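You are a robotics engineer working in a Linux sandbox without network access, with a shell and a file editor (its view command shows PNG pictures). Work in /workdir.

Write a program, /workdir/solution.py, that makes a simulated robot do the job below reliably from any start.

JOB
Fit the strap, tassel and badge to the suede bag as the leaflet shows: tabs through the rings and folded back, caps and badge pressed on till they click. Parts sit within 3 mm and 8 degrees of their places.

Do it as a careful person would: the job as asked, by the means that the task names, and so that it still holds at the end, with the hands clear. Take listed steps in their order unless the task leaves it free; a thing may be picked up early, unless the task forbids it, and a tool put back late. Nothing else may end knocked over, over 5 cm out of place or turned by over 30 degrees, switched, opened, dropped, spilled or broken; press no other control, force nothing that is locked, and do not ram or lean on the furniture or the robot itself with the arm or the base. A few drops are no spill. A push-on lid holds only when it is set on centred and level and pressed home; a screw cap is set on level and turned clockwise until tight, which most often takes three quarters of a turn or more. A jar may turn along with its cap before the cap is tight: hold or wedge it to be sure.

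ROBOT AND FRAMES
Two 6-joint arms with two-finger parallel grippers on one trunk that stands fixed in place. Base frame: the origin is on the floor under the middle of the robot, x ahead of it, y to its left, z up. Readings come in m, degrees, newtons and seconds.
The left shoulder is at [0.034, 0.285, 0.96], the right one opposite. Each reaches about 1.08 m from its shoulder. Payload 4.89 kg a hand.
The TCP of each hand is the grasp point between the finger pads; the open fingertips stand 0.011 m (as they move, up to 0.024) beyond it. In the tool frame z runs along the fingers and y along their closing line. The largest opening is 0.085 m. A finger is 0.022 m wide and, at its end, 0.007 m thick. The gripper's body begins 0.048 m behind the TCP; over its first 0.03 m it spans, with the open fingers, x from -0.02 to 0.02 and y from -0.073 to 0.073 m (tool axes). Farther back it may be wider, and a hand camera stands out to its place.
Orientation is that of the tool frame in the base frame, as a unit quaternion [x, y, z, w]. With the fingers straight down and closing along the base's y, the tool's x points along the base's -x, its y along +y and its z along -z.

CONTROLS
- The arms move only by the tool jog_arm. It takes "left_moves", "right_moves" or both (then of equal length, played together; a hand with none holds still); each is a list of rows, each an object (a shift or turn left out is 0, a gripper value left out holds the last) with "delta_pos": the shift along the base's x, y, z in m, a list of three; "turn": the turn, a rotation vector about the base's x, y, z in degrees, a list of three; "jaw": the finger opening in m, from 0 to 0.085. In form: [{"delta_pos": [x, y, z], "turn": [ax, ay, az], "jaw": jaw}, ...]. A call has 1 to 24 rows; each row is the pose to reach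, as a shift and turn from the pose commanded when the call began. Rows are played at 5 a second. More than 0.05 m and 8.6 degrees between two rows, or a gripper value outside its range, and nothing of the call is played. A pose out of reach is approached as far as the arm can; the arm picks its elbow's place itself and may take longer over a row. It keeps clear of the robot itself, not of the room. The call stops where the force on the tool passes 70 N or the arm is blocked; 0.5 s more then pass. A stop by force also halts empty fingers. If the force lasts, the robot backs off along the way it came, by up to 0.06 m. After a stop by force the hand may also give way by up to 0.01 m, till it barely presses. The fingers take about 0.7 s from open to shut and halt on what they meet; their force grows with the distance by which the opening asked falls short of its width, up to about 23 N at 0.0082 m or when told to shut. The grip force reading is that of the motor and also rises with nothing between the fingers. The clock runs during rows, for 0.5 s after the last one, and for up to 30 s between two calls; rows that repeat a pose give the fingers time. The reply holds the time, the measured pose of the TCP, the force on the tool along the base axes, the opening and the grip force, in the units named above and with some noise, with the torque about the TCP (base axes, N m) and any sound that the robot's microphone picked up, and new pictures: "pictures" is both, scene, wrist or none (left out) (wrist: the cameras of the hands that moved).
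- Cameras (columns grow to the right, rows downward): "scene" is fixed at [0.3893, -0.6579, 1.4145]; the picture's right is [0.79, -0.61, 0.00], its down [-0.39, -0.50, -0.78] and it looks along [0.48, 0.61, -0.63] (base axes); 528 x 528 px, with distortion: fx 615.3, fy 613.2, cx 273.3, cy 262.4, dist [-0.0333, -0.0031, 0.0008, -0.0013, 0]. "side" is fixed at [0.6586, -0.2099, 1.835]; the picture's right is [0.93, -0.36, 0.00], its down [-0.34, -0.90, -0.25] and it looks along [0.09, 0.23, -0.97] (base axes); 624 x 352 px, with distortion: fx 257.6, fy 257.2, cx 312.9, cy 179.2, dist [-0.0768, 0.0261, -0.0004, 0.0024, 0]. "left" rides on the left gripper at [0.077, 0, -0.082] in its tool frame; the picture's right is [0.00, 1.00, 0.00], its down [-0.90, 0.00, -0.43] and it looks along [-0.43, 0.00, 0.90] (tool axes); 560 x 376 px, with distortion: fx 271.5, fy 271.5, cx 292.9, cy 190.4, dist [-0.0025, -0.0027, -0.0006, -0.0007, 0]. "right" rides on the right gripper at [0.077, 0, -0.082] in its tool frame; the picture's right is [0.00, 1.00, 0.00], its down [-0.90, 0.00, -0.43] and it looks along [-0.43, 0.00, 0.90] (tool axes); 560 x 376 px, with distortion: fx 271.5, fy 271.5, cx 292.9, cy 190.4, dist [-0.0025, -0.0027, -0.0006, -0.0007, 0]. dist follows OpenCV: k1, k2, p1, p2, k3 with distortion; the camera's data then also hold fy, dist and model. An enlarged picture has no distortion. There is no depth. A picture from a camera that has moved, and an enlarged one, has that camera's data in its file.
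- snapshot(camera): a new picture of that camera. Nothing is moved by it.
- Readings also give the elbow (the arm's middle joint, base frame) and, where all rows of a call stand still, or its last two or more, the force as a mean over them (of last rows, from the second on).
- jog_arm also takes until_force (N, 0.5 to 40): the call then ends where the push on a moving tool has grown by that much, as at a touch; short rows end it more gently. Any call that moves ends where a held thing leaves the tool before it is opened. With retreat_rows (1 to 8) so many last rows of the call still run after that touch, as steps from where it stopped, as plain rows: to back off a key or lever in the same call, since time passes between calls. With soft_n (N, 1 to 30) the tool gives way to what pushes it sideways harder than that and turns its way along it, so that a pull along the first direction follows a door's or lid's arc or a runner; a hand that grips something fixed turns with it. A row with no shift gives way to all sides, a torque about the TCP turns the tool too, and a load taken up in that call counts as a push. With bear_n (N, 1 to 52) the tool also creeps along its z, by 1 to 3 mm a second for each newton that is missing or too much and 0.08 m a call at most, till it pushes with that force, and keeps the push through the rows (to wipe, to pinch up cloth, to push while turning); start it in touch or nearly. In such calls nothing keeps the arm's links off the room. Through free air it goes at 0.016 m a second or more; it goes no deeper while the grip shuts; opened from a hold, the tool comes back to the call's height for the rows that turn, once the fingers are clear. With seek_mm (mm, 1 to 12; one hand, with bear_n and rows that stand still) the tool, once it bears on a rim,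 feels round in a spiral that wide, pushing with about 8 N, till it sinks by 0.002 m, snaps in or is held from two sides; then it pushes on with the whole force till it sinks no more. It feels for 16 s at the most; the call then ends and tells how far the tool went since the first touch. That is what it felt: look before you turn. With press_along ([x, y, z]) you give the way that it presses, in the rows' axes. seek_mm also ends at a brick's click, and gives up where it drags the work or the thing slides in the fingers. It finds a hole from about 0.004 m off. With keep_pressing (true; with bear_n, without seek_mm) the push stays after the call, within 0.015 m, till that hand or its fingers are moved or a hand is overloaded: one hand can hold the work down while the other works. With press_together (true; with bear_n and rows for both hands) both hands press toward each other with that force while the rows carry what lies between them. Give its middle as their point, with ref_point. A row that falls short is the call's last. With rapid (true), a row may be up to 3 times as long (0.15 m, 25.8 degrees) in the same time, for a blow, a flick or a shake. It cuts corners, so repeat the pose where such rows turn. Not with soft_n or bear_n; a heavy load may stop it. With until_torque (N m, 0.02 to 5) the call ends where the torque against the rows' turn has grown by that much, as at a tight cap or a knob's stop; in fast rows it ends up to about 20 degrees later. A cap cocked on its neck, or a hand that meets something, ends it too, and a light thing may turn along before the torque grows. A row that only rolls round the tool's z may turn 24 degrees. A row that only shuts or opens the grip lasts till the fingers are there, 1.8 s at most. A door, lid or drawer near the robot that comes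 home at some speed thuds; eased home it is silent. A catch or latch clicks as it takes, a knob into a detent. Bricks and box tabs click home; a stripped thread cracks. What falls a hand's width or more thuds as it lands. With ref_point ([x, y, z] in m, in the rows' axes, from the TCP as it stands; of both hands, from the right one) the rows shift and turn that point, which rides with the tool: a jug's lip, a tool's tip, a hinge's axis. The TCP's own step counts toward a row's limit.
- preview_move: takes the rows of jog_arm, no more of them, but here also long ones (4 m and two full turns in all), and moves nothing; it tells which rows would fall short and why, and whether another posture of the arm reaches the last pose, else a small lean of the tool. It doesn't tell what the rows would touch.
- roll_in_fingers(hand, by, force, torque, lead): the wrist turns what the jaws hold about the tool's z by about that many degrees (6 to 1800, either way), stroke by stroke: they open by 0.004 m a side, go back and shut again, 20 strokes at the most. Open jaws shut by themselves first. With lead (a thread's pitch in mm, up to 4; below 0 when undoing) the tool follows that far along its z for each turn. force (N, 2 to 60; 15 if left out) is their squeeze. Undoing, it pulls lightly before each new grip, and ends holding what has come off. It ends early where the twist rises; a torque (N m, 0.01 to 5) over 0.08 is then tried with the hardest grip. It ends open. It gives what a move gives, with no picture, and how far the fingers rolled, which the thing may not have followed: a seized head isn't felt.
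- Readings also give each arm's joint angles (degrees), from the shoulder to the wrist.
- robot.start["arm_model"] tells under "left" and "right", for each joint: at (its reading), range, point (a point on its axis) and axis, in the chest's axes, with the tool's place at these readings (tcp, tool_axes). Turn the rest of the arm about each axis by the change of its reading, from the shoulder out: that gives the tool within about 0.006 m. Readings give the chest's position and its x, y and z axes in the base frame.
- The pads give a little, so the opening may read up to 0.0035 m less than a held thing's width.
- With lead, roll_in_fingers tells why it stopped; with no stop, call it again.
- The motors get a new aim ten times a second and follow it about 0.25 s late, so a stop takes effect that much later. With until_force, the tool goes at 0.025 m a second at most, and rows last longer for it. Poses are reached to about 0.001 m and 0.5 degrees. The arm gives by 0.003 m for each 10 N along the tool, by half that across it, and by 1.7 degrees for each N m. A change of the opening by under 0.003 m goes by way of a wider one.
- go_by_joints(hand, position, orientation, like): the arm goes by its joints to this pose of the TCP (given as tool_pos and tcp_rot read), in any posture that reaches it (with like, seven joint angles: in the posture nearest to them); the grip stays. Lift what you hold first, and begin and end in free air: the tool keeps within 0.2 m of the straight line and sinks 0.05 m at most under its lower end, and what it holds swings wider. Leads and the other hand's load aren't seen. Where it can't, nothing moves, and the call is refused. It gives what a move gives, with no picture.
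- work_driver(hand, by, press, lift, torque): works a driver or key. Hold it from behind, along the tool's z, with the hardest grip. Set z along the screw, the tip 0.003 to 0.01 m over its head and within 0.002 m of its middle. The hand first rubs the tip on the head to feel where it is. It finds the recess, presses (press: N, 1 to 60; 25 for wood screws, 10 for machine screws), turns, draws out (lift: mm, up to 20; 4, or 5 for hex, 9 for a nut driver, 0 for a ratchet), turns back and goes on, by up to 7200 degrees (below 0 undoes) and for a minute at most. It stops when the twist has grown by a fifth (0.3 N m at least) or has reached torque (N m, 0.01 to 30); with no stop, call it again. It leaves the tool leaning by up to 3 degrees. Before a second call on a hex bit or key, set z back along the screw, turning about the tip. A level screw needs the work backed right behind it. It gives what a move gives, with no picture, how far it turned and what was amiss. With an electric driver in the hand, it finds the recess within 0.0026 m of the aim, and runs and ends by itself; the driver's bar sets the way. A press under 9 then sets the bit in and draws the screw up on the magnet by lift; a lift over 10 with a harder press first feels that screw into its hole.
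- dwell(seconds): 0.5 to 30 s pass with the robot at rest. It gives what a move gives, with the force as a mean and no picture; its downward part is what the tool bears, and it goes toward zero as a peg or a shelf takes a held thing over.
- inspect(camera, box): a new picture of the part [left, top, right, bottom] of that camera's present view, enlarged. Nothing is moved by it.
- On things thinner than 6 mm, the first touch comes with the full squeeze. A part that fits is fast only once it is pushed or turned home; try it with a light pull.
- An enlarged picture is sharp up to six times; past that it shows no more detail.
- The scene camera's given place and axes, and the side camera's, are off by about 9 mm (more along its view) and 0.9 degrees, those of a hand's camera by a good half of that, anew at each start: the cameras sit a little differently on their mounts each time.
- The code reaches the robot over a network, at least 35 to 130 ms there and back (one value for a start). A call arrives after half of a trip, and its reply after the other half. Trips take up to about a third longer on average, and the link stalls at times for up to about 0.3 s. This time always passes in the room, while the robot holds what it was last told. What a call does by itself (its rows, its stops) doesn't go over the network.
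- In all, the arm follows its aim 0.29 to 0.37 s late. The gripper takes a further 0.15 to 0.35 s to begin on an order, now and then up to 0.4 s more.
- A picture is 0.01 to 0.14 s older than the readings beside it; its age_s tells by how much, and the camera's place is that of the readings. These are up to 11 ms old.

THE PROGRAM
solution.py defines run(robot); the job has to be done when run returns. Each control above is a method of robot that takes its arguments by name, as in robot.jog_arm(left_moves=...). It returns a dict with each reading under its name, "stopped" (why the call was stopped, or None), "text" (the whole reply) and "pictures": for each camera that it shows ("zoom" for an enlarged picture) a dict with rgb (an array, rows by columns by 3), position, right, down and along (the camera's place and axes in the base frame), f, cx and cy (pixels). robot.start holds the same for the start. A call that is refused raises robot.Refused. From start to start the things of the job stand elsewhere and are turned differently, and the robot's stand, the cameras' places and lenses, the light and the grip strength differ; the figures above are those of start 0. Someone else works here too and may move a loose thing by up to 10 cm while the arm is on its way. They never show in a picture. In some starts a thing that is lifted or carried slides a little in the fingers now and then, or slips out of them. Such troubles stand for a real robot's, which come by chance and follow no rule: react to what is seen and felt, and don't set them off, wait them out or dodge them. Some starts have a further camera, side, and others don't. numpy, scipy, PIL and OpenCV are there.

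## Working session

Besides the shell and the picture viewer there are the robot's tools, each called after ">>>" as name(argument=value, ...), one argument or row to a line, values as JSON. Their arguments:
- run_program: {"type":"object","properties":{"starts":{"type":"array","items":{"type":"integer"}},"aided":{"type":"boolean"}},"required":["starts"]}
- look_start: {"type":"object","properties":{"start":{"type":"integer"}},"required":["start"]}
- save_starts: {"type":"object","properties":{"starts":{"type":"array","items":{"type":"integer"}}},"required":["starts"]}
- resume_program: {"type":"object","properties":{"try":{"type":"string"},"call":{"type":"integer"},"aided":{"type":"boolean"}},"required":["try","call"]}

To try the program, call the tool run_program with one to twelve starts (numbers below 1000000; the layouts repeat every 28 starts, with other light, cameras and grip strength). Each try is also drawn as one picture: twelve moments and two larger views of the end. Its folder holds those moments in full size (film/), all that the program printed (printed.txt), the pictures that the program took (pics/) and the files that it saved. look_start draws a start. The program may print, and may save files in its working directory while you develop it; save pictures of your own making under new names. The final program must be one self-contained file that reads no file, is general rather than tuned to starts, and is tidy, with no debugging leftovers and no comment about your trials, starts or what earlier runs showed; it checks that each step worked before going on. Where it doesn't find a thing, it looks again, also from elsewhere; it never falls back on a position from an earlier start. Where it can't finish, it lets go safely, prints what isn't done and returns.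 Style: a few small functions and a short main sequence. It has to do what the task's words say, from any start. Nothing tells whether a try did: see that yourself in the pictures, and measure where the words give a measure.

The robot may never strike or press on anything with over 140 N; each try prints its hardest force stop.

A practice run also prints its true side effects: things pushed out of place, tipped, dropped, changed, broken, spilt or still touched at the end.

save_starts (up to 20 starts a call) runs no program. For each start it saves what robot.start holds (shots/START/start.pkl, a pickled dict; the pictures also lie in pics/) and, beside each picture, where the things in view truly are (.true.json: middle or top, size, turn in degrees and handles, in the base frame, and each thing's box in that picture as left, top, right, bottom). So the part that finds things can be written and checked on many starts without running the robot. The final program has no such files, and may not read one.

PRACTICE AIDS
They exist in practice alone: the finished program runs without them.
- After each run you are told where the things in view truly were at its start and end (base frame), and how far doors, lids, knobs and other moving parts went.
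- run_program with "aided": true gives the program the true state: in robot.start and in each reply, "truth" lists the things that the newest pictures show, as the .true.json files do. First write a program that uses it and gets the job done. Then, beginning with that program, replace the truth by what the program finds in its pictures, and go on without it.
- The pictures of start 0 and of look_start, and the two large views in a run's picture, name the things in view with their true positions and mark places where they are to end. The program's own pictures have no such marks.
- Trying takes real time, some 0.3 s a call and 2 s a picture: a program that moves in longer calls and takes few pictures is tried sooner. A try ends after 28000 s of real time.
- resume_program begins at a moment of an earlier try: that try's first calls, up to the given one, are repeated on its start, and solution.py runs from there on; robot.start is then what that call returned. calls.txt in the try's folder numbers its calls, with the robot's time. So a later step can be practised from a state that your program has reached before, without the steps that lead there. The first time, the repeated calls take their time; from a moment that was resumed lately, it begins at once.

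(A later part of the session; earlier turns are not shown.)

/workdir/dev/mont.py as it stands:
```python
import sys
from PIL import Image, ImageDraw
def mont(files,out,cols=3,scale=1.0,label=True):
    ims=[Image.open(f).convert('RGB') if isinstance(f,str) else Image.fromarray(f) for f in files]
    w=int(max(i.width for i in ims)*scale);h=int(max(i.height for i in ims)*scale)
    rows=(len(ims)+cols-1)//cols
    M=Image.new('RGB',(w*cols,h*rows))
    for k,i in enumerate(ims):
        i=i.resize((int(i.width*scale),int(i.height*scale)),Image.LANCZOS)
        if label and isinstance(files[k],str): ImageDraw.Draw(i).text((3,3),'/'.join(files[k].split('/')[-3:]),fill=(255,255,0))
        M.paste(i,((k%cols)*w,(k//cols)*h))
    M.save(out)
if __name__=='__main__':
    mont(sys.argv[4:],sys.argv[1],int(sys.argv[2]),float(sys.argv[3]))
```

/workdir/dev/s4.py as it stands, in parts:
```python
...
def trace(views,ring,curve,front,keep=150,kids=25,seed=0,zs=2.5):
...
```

```bash
cd /workdir/dev; cat > f.sh <<'E'
awk -v a=$2 -v b=$3 '$1>=a && $1<=b' /workdir/runs/$1/trace.txt | grep -v "track_bag\|follow_strap\|ways_to\|examine\|way_to_seat\|survey\|let_go" | sed 's/strap ring on the//; s/  */ /g; s/Load\[.*w0/L w0/' | awk '/ look /{p=p "p" $NF " "; next} {print p $0; p=""}' | cut -c1-${4:-140}
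E
sh f.sh 025_start14 505 640 130 | grep -v "search 0.[4-9].* 796.0"; python rv.py 2 0.8 025_start15:35
```

```text
505 t847 press_on TRUE cap (89.7 31.2 14.0)y112t0; cap (-90.3 32.7 14.0)y150t0; cap (-90.0 54.7 14.0)y85t0; cap (90.0 53.2 14.0)y-
505 t847 ===== press on the badge
505 t847 > press_on badge
p130 p131 508 t852 fit_lying 0.541 (846.6 -411.7 761.5)y-90.3t0 TRUE d(-1.6 -2.3 -0.5)y-91.0t0
p132 510 t856 fit_lying 0.604 (845.0 -413.7 761.5)y-89.8t0 TRUE d(0.0 -0.3 -0.5)y-91.0t0
510 t856 > take right (845.0 -413.7 761.5)y-89.8t0 L w0.018]
p133 512 t859 search 0.64 (844.7 -413.6 761.5)y-90.5t0
520 t869 . r (844.5 -414.0 783.2) F [-0.1, -0.1, 0.1] w 0.0181
521 t873 . r (843.4 -67.8 842.7) F [-0.3, -0.2, -0.1] w 0.0003 stopped in row 14 (right hand): the held thing left the tool; the c
521 t873 !! press on the badge: the badge slipped out of the fingers
p134 p135 526 t880 > press_on badge
p136 p137 p138 531 t888 fit_lying 0.581 (843.0 -189.0 743.5)y-31.6t0 TRUE d(0.0 -2.0 -0.5)y-32.0t0
p139 533 t892 fit_lying 0.667 (843.0 -191.1 743.5)y-31.1t0 TRUE d(-0.0 0.1 -0.5)y-32.0t0
533 t892 > take right (843.0 -191.1 743.5)y-31.1t0 L w0.018]
p140 535 t895 search 0.72 (842.8 -191.1 743.5)y-31.5t0
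544 t906 . r (843.2 -191.1 764.4) F [0.6, 0.3, 0.5] w 0.018
p142 549 t910 search 0.62 (0.6 -0.1 21.0)y-0.1t180
549 t910 search 0.66 (0.6 -0.1 21.0)y-0.6t179
549 t910 check_grip TRUE d(-0.1 0.4 0.3)y0.0t0
549 t910 search 0.31 (849.2 -64.7 796.0)y0.8t0
553 t916 aim 
554 t918 . r (849.6 -64.9 823.5) F [0.3, 0.6, -0.2] w 0.018 stopped in row 8 (right hand): F
555 t936 . r (853.0 -62.9 823.2) F [-2.9, 2.7, 7.5] w 0.018 the right tool went since the first touch: [0.0032, 0.0018, 0.0]
556 t938 . r (853.9 -64.3 820.7) F [-2.8, -1.9, 17.0] w 0.018
558 t941 > push_home badge
p144 561 t945 search 0.34 (842.9 -63.9 801.3)y-1.0t0
565 t953 . r (843.1 -64.9 829.3) F [-4.2, -1.6, 16.2] w 0.0035
566 t954 !! press on the badge: the badge did not click
p145 p146 571 t960 > press_on badge
p147 p148 574 t965 fit_lying 0.629 (855.5 -63.9 799.5)y0.0t0 TRUE d(-1.5 -0.1 1.5)y0.0t5
p149 576 t967 fit_lying 0.699 (854.6 -63.9 800.8)y0.6t4 TRUE d(-0.6 -0.1 0.2)y0.0t5
p150 578 t971 fit_lying 0.707 (854.4 -64.0 801.4)y0.7t4 TRUE d(-0.4 -0.0 -0.4)y0.0t5
578 t971 > take right (854.4 -64.0 801.4)y0.7t4 L w0.018]
p151 580 t974 search 0.70 (854.5 -64.2 801.4)y0.7t4
586 t982 . r (854.7 -64.1 823.3) F [0.7, 0.5, 2.1] w 0.0181
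p153 590 t985 search 0.65 (0.6 -0.1 22.1)y-0.0t176
590 t985 search 0.66 (0.6 -0.1 22.1)y-0.6t176
590 t985 check_grip TRUE d(0.1 -0.4 -0.4)y0.0t0
590 t985 search 0.24 (848.0 -64.6 796.0)y0.9t0
591 t987 aim 
593 t992 . r (848.0 -65.0 823.0) F [-0.1, 0.6, 2.5] w 0.0181 stopped in row 9 (right hand): F
595 t994 > push_home badge
p155 598 t998 search 0.31 (846.2 -64.8 801.3)y0.5t0
598 t998 !! press on the badge: the badge did not click
p156 p157 603 t1004 > press_on badge
p158 p159 606 t1009 fit_lying 0.630 (849.9 -64.6 799.5)y0.8t0 TRUE d(-0.9 -0.4 1.5)y1.0t5
p160 608 t1011 fit_lying 0.702 (848.9 -64.8 801.5)y1.4t4 TRUE d(0.1 -0.2 -0.5)y1.0t5
p161 610 t1015 fit_lying 0.653 (848.8 -64.8 801.6)y1.5t4 TRUE d(0.2 -0.2 -0.6)y1.0t5
610 t1015 > take right (848.8 -64.8 801.6)y1.5t4 L w0.018]
p162 612 t1018 search 0.68 (848.6 -65.0 801.6)y1.5t4
618 t1026 . r (851.1 -64.4 822.3) F [0.7, 0.0, 1.0] w 0.0179
p164 622 t1029 search 0.64 (0.4 -0.1 21.2)y-0.1t177
622 t1029 search 0.69 (0.4 -0.1 21.2)y-0.5t178
622 t1029 check_grip TRUE d(0.4 0.2 -0.9)y0.0t1
622 t1029 search 0.27 (842.3 -64.8 796.0)y0.9t0
626 t1034 aim 
627 t1037 . r (843.9 -64.7 823.1) F [-1.3, 0.5, 0.3] w 0.0179 stopped in row 9 (right hand): F
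628 t1040 . r (843.3 -64.7 821.1) F [-3.5, -1.0, 1.1] w 0.0179 heard: snap stopped in row 9 (right hand): F
630 t1043 press_on TRUE badge (75.6 -37.2 4.0)y0t0
630 t1043 ===== check the tassel's place
632 t1046 search 0.41 (767.3 -35.0 803.0)y-178.6t2
632 t1046 seat_error (-0.2 -0.1 0.0)y0.5t2 TRUE tassel (0.9 -7.0 7.0)y-180t0; middle le 90.0; left leat 90.0; right lea 90.0
632 t1046 ===== check the strap rings' places
635 t1054 search 0.36 (857.1 73.2 801.0)y0.4t2
635 t1054 seat_error (0.2 -0.2 0.0)y-0.0t2 TRUE ring (-90.9 101.2 5.0)y1t3; ring (90.1 101.8 5.0)y-0t3; right lea 90.0; middle le 
637 t1056 search 0.33 (676.1 71.2 801.0)y2.3t2
637 t1056 seat_error (-0.2 -1.2 0.0)y1.7t2 TRUE ring (-90.2 100.8 5.0)y0t3; ring (90.8 100.8 5.0)y-1t3; left leat 90.0; middle le 
637 t1056 ===== take the hands clear
640 t1062 !! Strap, tassel and badge are fitted.
640 t1062 !! real 1756 pics 168
```

```bash
cd /workdir/dev; python rv.py 3 0.9 025_start14:141,142,153,164,144 025_start15:35; grep -n "PLATE_SHAPE =\|STUD_SHAPE =" -A2 ../src/c_things.py; sed -n 49,68p ../src/c_things.py; for r in ../runs/02[345]*; do awk '/===== press on the badge/{f=1} f&&/aim/{print prev; exit} {prev=$0}' $r/trace.txt | awk '{printf "%s ",$4}'; done
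```

```text
89:PLATE_SHAPE = Shape(block(*PLATE_CORNERS, pitch=0.001), probes=[("suede", lacks(grid([-0.013, 0, 0.013], [-0.004, 0.004], 0.0035)))])
90:STUD_SHAPE = Shape(hoop(0.00325, 0.00835, count=30), hoop(0.0018, 0.0127, count=20), wire([(0, 0, 0.0065), (0, 0, 0.012)], 0.0018, 0.0006),
91-                   *(line((x, -0.011, 0.00835), (x, 0.011, 0.00835), pitch=0.002) for x in (-0.0122, 0.0122)),
92-                   probes=[("leather", has(hoop(0.005, 0.00835)))])
def bag_shape():
    piping = [[(-0.105, y, -0.004), (0.105, y, -0.004)] for y in (0.1032, -0.1093)]
    piping += [[(side * 0.1397, -0.07, -0.004), (side * 0.152, 0.08, -0.004)] for side in (1, -1)]
    band = [line((-0.105, y, 0.0006), (0.105, y, 0.0006), pitch=0.004) for y in (-0.0647, -0.0901)]
    band += [line((side * 0.1199, -0.066, 0.0006), (side * 0.1177, -0.08, 0.0006)) for side in (1, -1)]
    plate = placed(PLATE, block(*PLATE_CORNERS))
    return Shape(*(wire(ends, 0.00155, 0.007) for ends in piping), *band, plate, *(tab.base for tab in TABS),
                 probes=[("suede", has(grid([-0.125, -0.05, -0.03, 0.03, 0.05, 0.125], np.linspace(-0.05, 0.085, 5), 0))),
                         ("leather", has(grid(np.linspace(-0.1, 0.1, 9), -0.078, 0)),
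                          *(has(carry(tab.root, grid([-0.009, 0.009], [-0.02, -0.033], -0.001))) for tab in TABS))])


def cap_shape():
    profile = [(0.007, 0, 0.002), (0.0055, 0, 0.0034), (0.003, 0, 0.0046), (0, 0, 0.005)]
    ribs = np.vstack([line(low, high, np.cross((0, 1, 0), np.subtract(high, low)), facing=(-0.1, 0.1), pitch=0.0015)
                      for low, high in zip(profile, profile[1:])])
    return Shape(hoop(0.00697, -0.005, -45, (-0.71, 1), 36), hoop(0.007, 0.002, 22, (-0.38, 1), 36),
                 hoop(0.0022, -0.005, -90, count=20), wire([(0, 0, -0.0045), (0, 0, 0.0015)], 0.007, 0.0012),
                 *(placed(turn(z=around), ribs) for around in range(0, 360, 30)),
                 probes=[("chrome", has(grid([-0.003, 0, 0.003], [-0.003, 0, 0.003], 0))), ("chrome", lacks(hoop(0.012, 0)))])
0.49 0.43 0.37 0.36 0.30 0.29 0.40 0.33 0.31 0.44 0.38 0.43 0.29 0.29 0.31 0.27 0.44 0.41 0.33 0.46 
```

```bash
cd /workdir && wc -l src/*.py && cat dev/x.py && cat build.sh && ls && ls -d */ | head -50
```

```text
  283 src/a_motion.py
   69 src/b_shapes.py
  164 src/c_things.py
  195 src/d_vision.py
  175 src/e_bench.py
  257 src/f_finding.py
  100 src/f_strap.py
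  200 src/g_handling.py
   83 src/g_rolling.py
  118 src/h_layout.py
  329 src/i_steps.py
 1973 total
#!/bin/sh
cd /workdir; cat src/*.py "$@" > solution.py; python -c "import ast;ast.parse(open('solution.py').read())"; python -m pyflakes solution.py 2>/dev/null | head
bak
build.sh
dev
pics
runs
shots
solution.py
src
src_old
start0
trace.txt
v
bak/
dev/
pics/
runs/
shots/
src/
src_old/
start0/
v/
```

```bash
cd /workdir && cat src/i_steps.py
```

```text
# ---------------------------------------------------------------- the steps of the leaflet

def hand_for(bench, seat):
    """The hand that can stand upright over a seat."""
    return bench.body.left if min(gap(seat.pose, tab.root) for tab in STRAP_TABS) < 0.05 else bench.body.right


def over_seat(bench, hand, place, along=0.0, above=0.0):
    """The tool's pose that holds the part so far along and above its place on the bag."""
    return bench.bag @ place @ shift(0, along, above) @ hand.load.grip


def fingertips(bench, place, along=0.0, above=0.0):
    """The tool's pose with the tips of its nearly shut fingers so far along and above a place on the bag."""
    return bench.bag @ place @ shift(0, along, above + tip_length(0.009)) @ pointing(90)


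def look_down(bench, seat):
    hand = hand_for(bench, seat)
    travel(bench, hand, fingertips(bench, seat.pose, 0.02, 0.05), 0.05)
    view = hand.look(carry(bench.bag @ seat.pose, (0, -0.026, 0)), 0.16)
    track_bag(bench, view)
    return view


def press_tab(bench, seat, flat):
    """Pushes a tab back with the fingertips, half over or flat over its studs. Their height tells whether it lies flat."""
    hand, tab = hand_for(bench, seat), seat.tab
    radius = np.mean([gap(at_height(tab.root, 0), stud) for stud in tab.studs])
    way = [(0.036, tab.length + 0.01), (0.036, radius + 0.004), (0, radius)]
    way += [(-0.7 * radius, 0.6 * radius), (-radius, 0.008), (-radius, -0.003)] if flat else [(0.011 - radius, radius)]
    over, beside, *stroke = (fingertips(bench, tab.root, *point) for point in way)
    hand.move(*[over] * 4, beside, step=0.02, jaw=0.009)
    hand.move(*stroke, step=0.004, until_force=9)
    bench.folds[tab] = 45 if not flat else 90 if gap(hand.pose, fingertips(bench, tab.root, -radius)) < 0.0035 else 70
    hand.move(raised(stroke[-1], 0.038))


def seat_error(bench, seat):
    """Looks at a hung part, after leaning over a tab that would hide it. Returns its pose in the frame of its seat."""
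    view = look_down(bench, seat)
    capped = any(gap(cap.pose, stud) < 0.02 for cap in bench.filled for stud in seat.tab.studs)
    if not capped and measure_fold(bench, view, seat.tab) < 25:
        press_tab(bench, seat, flat=False)
        view = look_down(bench, seat)
    bar = inverse(seat.pose) @ seat.tab.root
    folded = bench.folds[seat.tab] > 75
    swings = turn(*grid([-2, -10] if folded else [-2, -10, -18], 0, np.linspace(-1, 1, 13) * (24 if folded else 60)).T)
    seeds = at_height(every(bench.bag @ seat.pose @ bar, swings, inverse(bar)), BAG_TOP + seat.pose[2, 3])
    score, pose = refit(seat.part, [view], seeds, FLAT, 0.0045)
    error = inverse(bench.bag @ seat.pose) @ pose
    if score < 0.6 * LEAST_LIKENESS or gap(error @ bar, bar) > 0.02:
        if not folded:
            bench.filled.discard(seat)
        raise Setback(f"the {seat.part.name} is not on its tab")
    return error


def misfit(error):
    """How much of the allowed 3 mm and 8 degrees an error takes up."""
    return max(np.hypot(*error[:2, 3]) / 0.003, abs(wrapped(heading(error))) / 8)


def thread(bench, seat, hand, place):
    """Lowers a ring over its tab, and bends the tab half over so that the ring stays at its root."""
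    tab = seat.tab
    if seat.part is RING:
        trailing = shift(0, 0.4, 0.12) if bench.filled else place @ shift(0, 0.18, 0.16)
        travel(bench, hand, hand.drawn_in(over_seat(bench, hand, trailing)), headroom=STRAP_HEADROOM)
    travel(bench, hand, over_seat(bench, hand, place, 0.015, tab.length + 0.02), headroom=0.012)
    view = hand.look(carry(bench.bag @ tab.root, (0, 0.02, 0.03)), 0.2)
    track_bag(bench, view)
    lean = np.radians(measure_fold(bench, view, tab))
    check_grip(hand, view)
    back, top = tab.length * np.sin(lean) + 0.004, tab.length * np.cos(lean)
    low = min(0.5 * tab.length, top - 0.008)
    hand.ease(over_seat(bench, hand, place, -back, top + 0.01), 0.001)
    way = [(-back, top + 0.002), (-low * np.tan(lean) - 0.004, low), (-low - 0.011, low), (-low, low), (-0.004, 0.004)]
    goals = [over_seat(bench, hand, place, *point) for point in way]
    expect_arrival(hand, hand.move(*goals, step=0.005, until_force=6), goals[-1])
    hand.ease(over_seat(bench, hand, place, above=0.001), 0.0007, until_force=4)
    release(hand)
    bench.folds[tab], bench.lead = 45, (hand, (bench.bag @ place)[:3, 3])
    seat_error(bench, seat)
    bench.filled.add(seat)
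    bench.lead = None


def take_hung(bench, seat, error):
    """Takes hold of a part that hangs on its tab, and returns the hand."""
    hand, pose = hand_for(bench, seat), bench.bag @ seat.pose @ error
    ways = ways_to_hold(bench, hand, seat.part, pose, seat)
    if not ways:
        raise Setback(f"the fingers cannot get at the {seat.part.name}")
    take(bench, hand, pose, ways[0][1])
    return hand


def unhang(bench, seat, error):
    """Takes a ring to lift it off its tab, which it will draw upright."""
    take_hung(bench, seat, error)
    bench.filled.remove(seat)
    bench.folds[seat.tab] = 0


def shake_out(bench, hand):
    """Lifts the whole strap by the ring in hand, and lets its far end down on bare table."""
    spot = bench.free_spot(hand, carry(bench.bag, (0, 0.36, 0)))
    along = pointing(bearing(spot - hand.base), [35, 10])[:, :3, 2]
    top, low = hand.drawn_in(hand.rolled(spot + np.outer([0.6, 0.3], UP), along, hand.roll(hand.pose)))
    travel(bench, hand, top, headroom=STRAP_HEADROOM)
    expect_arrival(hand, hand.move(low, step=0.02), low)
    bench.shakes += 1
    bench.duds.clear()


def spread_strap(bench, seat):
    """Takes the strap, as it was followed from a seat, by its middle and lays it out in an even bow."""
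    hand, way = bench.body.left, -np.sign(seat.pose[0, 3])
    for offset, side in itertools.product((0, -2, 2, -4, 4), (0, 180)):
        link = bench.lay.links[len(bench.lay.links) // 2 + offset]
        start = shift(*link[:2, 3], max(link[2, 3] - 0.012, TABLE + 0.0015)) @ pointing(bearing(link[:, 1]) + side)
        goal = at_height(bench.bag @ STRAP_MIDDLE @ shift(way * offset * LINK), TABLE + 0.004) @ pointing(90 - 90 * way + side)
        start, goal = tools = raised(np.array([start, goal]), tip_length(0))
        if (link[2, 3] > TABLE - 0.01 and hand.reaches(tools).all() and np.ptp(hand.roll(tools)) < 180
                and clearance(bench.obstacles(0.004), tools, hand_hull(0.045)).min() > 0):
            travel(bench, hand, raised(start, 0.03), 0.045, 0.07)
            hand.ease(start, 0.002, until_force=3)
            hand.set_jaw(0)
            hand.move(*raised(tools, 0.02), goal, step=0.01, until_force=4)
            release(hand, 0.03, 0.06)
            return


def tidy_strap(bench):
    """Looks at the hung strap. If it is twisted, a ring is hung anew; if it lies askew, it is spread out."""
    for seat in 2 * RING_SEATS[::-1]:
        error = seat_error(bench, seat)
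        read_strap(bench, bench.body.left, bench.bag @ seat.pose @ error, [seat])
        if is_tangled(bench):
            unhang(bench, seat, error)
            let_go(bench)
            raise Astray("the hung strap is too tangled to follow")
        if abs(winding_after(bench.lay)) > 180:
            unhang(bench, seat, error)
            roll_over(bench, seat)
            thread(bench, seat, bench.body.left, seat.pose)
        elif bench.lay:
            if gap(bench.lay.links[len(bench.lay.links) // 2], bench.bag @ STRAP_MIDDLE) < 0.02:
                return
            spread_strap(bench, seat)


def hang_strap(bench):
    """Hangs both rings. A strap that is tangled, or whose second ring is not to be had, is shaken out by its first."""
    hand = bench.body.left
    try:
        while empty := [seat for seat in RING_SEATS if seat not in bench.filled]:
            seat = fetch_ring(bench, empty)
            thread(bench, seat, hand, seat.pose)
            if len(empty) == 1:
                tidy_strap(bench)
    except Astray:
        for seat in bench.filled.intersection(RING_SEATS):
            unhang(bench, seat, seat_error(bench, seat))
            shake_out(bench, hand)
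            thread(bench, seat, hand, seat.pose)
        raise


def hang(bench, seat):
    if seat.part is RING:
        hang_strap(bench)
    elif seat not in bench.filled:
        thread(bench, seat, *fetch(bench, seat))


def nudge(bench, seat, error, allowance=(0, 0, 0)):
    """Takes hold of a hung part and slides it to its seat, or beyond it by an x, y and yaw."""
    hand = take_hung(bench, seat, error)
    goal = bench.bag @ seat.pose @ shift(*allowance[:2]) @ turn(z=allowance[2] - heading(error)) @ shift(*-error[:2, 3]) @ error
    hand.ease(goal @ hand.load.grip, 0.0005, until_force=5)
    release(hand)
    bench.folds[seat.tab] = min(bench.folds[seat.tab], 85)


def fold(bench, seat):
    """Sees to it that a tab lies folded flat over its ring; a ring that is in the way is drawn into the fold."""
    hang(bench, seat)
    for number in range(7):
        if bench.folds[seat.tab] == 90:
            return
        error = seat_error(bench, seat)
        if misfit(error) > 1.3 and number % 3 < 2:
            nudge(bench, seat, error)
        else:
            press_tab(bench, seat, flat=True)
    raise Setback("the tab does not lie flat")


def align(bench, *seats):
    """Nudges hung parts until all lie well in their places, allowing for how far each has sprung back."""
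    settled, nudges, allowances = 0, 0, {}
    for seat in itertools.cycle(seats):
        error = seat_error(bench, seat)
        settled = settled + 1 if misfit(error) < min(0.55 + 0.04 * nudges, 0.85) else 0
        if settled == len(seats):
            return
        if not settled:
            if nudges == 9:
                raise Setback(f"the {seat.part.name} will not stay in its place")
            sprung, most = np.array([*error[:2, 3], wrapped(heading(error))]), np.array([0.004, 0.003, 10])
            allowances[seat] = np.clip(allowances[seat] - 0.7 * sprung, -most, most) if seat in allowances else np.zeros(3)
            nudge(bench, seat, error, allowances[seat])
            nudges += 1


def aim(bench, hand, seat, place):
    """Brings a part just over its fitting, by a picture that shows both."""
    hover = over_seat(bench, hand, place, above=0.002) @ shift(z=-0.018)
    travel(bench, hand, hover)
    hand.ease(hover, 0.002)
    track_bag(bench, hand.look())
    view, foot = hand.look(carry(bench.bag @ place, 0.01 * UP), 0.022 + size_of(seat.part)), at_height(seat.pose, 0)
    check_grip(hand, view)
    view.blank_out(carry(hand.held, 1.05 * seat.part.hull))
    score, pose = search(seat.fitting, [view], scattered(bench.bag @ foot, 0.0045, 0.0015), (0.01, 0.01, 0, 0, 0, 0), 0.001, 0.00015)
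    if score < 0.7 * LEAST_LIKENESS:
        raise Setback(f"the place of the {seat.part.name} is not to be seen")
    bench.bag = pose @ inverse(foot)
    hand.ease(over_seat(bench, hand, place, above=0.007), 0.0004, until_force=4)


def push_home(bench, seat):
    """Presses with the fingertips on a part that sits loosely on its fitting."""
    view, meant = look_down(bench, seat), bench.bag @ raised(seat.pose, 0.001)
    score, pose = refit(seat.part, [view.hand.look(meant[:3, 3], 0.035 + size_of(seat.part))], meant, FLAT)
    if score > 0.6 * LEAST_LIKENESS and gap(pose, meant) < 0.002:
        over, home = (fingertips(bench, seat.pose, above=above) for above in (0.016, -0.004))
        view.hand.set_jaw(0.002)
        view.hand.ease(over, 0.001)
        view.hand.move(home, step=0.002, until_force=25)
        view.hand.move(over)


def press_on(bench, seat):
    """Sets a cap or the badge on its fitting and presses till it clicks."""
    hand, place = fetch(bench, seat)
    aim(bench, hand, seat, place)
    home, clicks = over_seat(bench, hand, place), bench.body.clicks
    hand.move(raised(home, 0.006), home, step=0.001, until_force=4)
    if (hand.pose - home)[2, 3] > 0.0018 and bench.body.clicks == clicks:
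        bench.body.play({hand: [hand.pose] * 6}, bear_n=12, seek_mm=3, press_along=[0, 0, -1])
    if bench.body.clicks == clicks:
        hand.move(raised(hand.pose, -0.008), step=0.001, until_force=15)
    release(hand, 0.01)
    bench.lead = hand, (bench.bag @ place)[:3, 3]
    if bench.body.clicks == clicks:
        push_home(bench, seat)
    if bench.body.clicks == clicks:
        raise Setback(f"the {seat.part.name} did not click")
    bench.filled.add(seat)
    bench.lead = None


# ---------------------------------------------------------------- the whole job

def let_go(bench):
    """Puts down what the hands hold and takes them clear."""
    for hand in sorted(bench.body.hands, key=lambda hand: hand.load is not None):
        if hand.load and hand.width > hand.load.width - 0.004:
            lay_aside(bench, hand)
        elif gap(hand.pose, hand.rest) > 0.03:
            release(hand)
    park(bench, bench.body.hands)


def start_afresh(bench):
    """Frees the hands and looks round. A bag that has been shifted is laid out again, while it can still be led."""
    let_go(bench)
    if bench.laid_out and bench.folds[MIDDLE_TAB] < 25:
        lay_out_bag(bench)
    else:
        survey(bench)


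def attempt(bench, name, step, *arguments):
    """Takes a step, and again after a fresh look round if it does not work out."""
    for number in range(7):
        try:
            if number:
                start_afresh(bench)
            step(bench, *arguments)
            return True
        except Setback as setback:
            print(f"{name}: {setback}")
    return False


def steps(bench):
    """The name, function and arguments of each step."""
    return [("find the bag", survey),
            *((f"gauge the {hand.side} camera", calibrate, hand) for hand in bench.body.hands),
            ("lay out the bag", lay_out_bag),
            ("hang the strap", hang_strap),
            *((f"fold the {seat.tab.name}", fold, seat) for seat in RING_SEATS),
            ("align the strap rings", align, *RING_SEATS),
            *((f"check the {seat.tab.name}", fold, seat) for seat in RING_SEATS),
            *((f"press on {seat.name}", press_on, seat) for seat in CAP_SEATS[:4]),
            ("hang the tassel", hang, TASSEL_SEAT),
            ("fold the middle tab", fold, TASSEL_SEAT),
            ("align the tassel", align, TASSEL_SEAT),
            ("check the middle tab", fold, TASSEL_SEAT),
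            ("press on the cap of the middle tab", press_on, CAP_SEATS[4]),
            ("press on the badge", press_on, BADGE_SEAT),
            ("check the tassel's place", align, TASSEL_SEAT),
            ("check the strap rings' places", align, *RING_SEATS)]


def run(robot):
    bench, not_done, stuck = Bench(robot), [], False
    for name, step, *arguments in steps(bench):
        if stuck or not attempt(bench, name, step, *arguments):
            not_done.append(name)
            stuck = stuck or step is not align
    attempt(bench, "take the hands clear", let_go)
    print("Not done: " + "; ".join(not_done) if not_done else "Strap, tassel and badge are fitted.")
```

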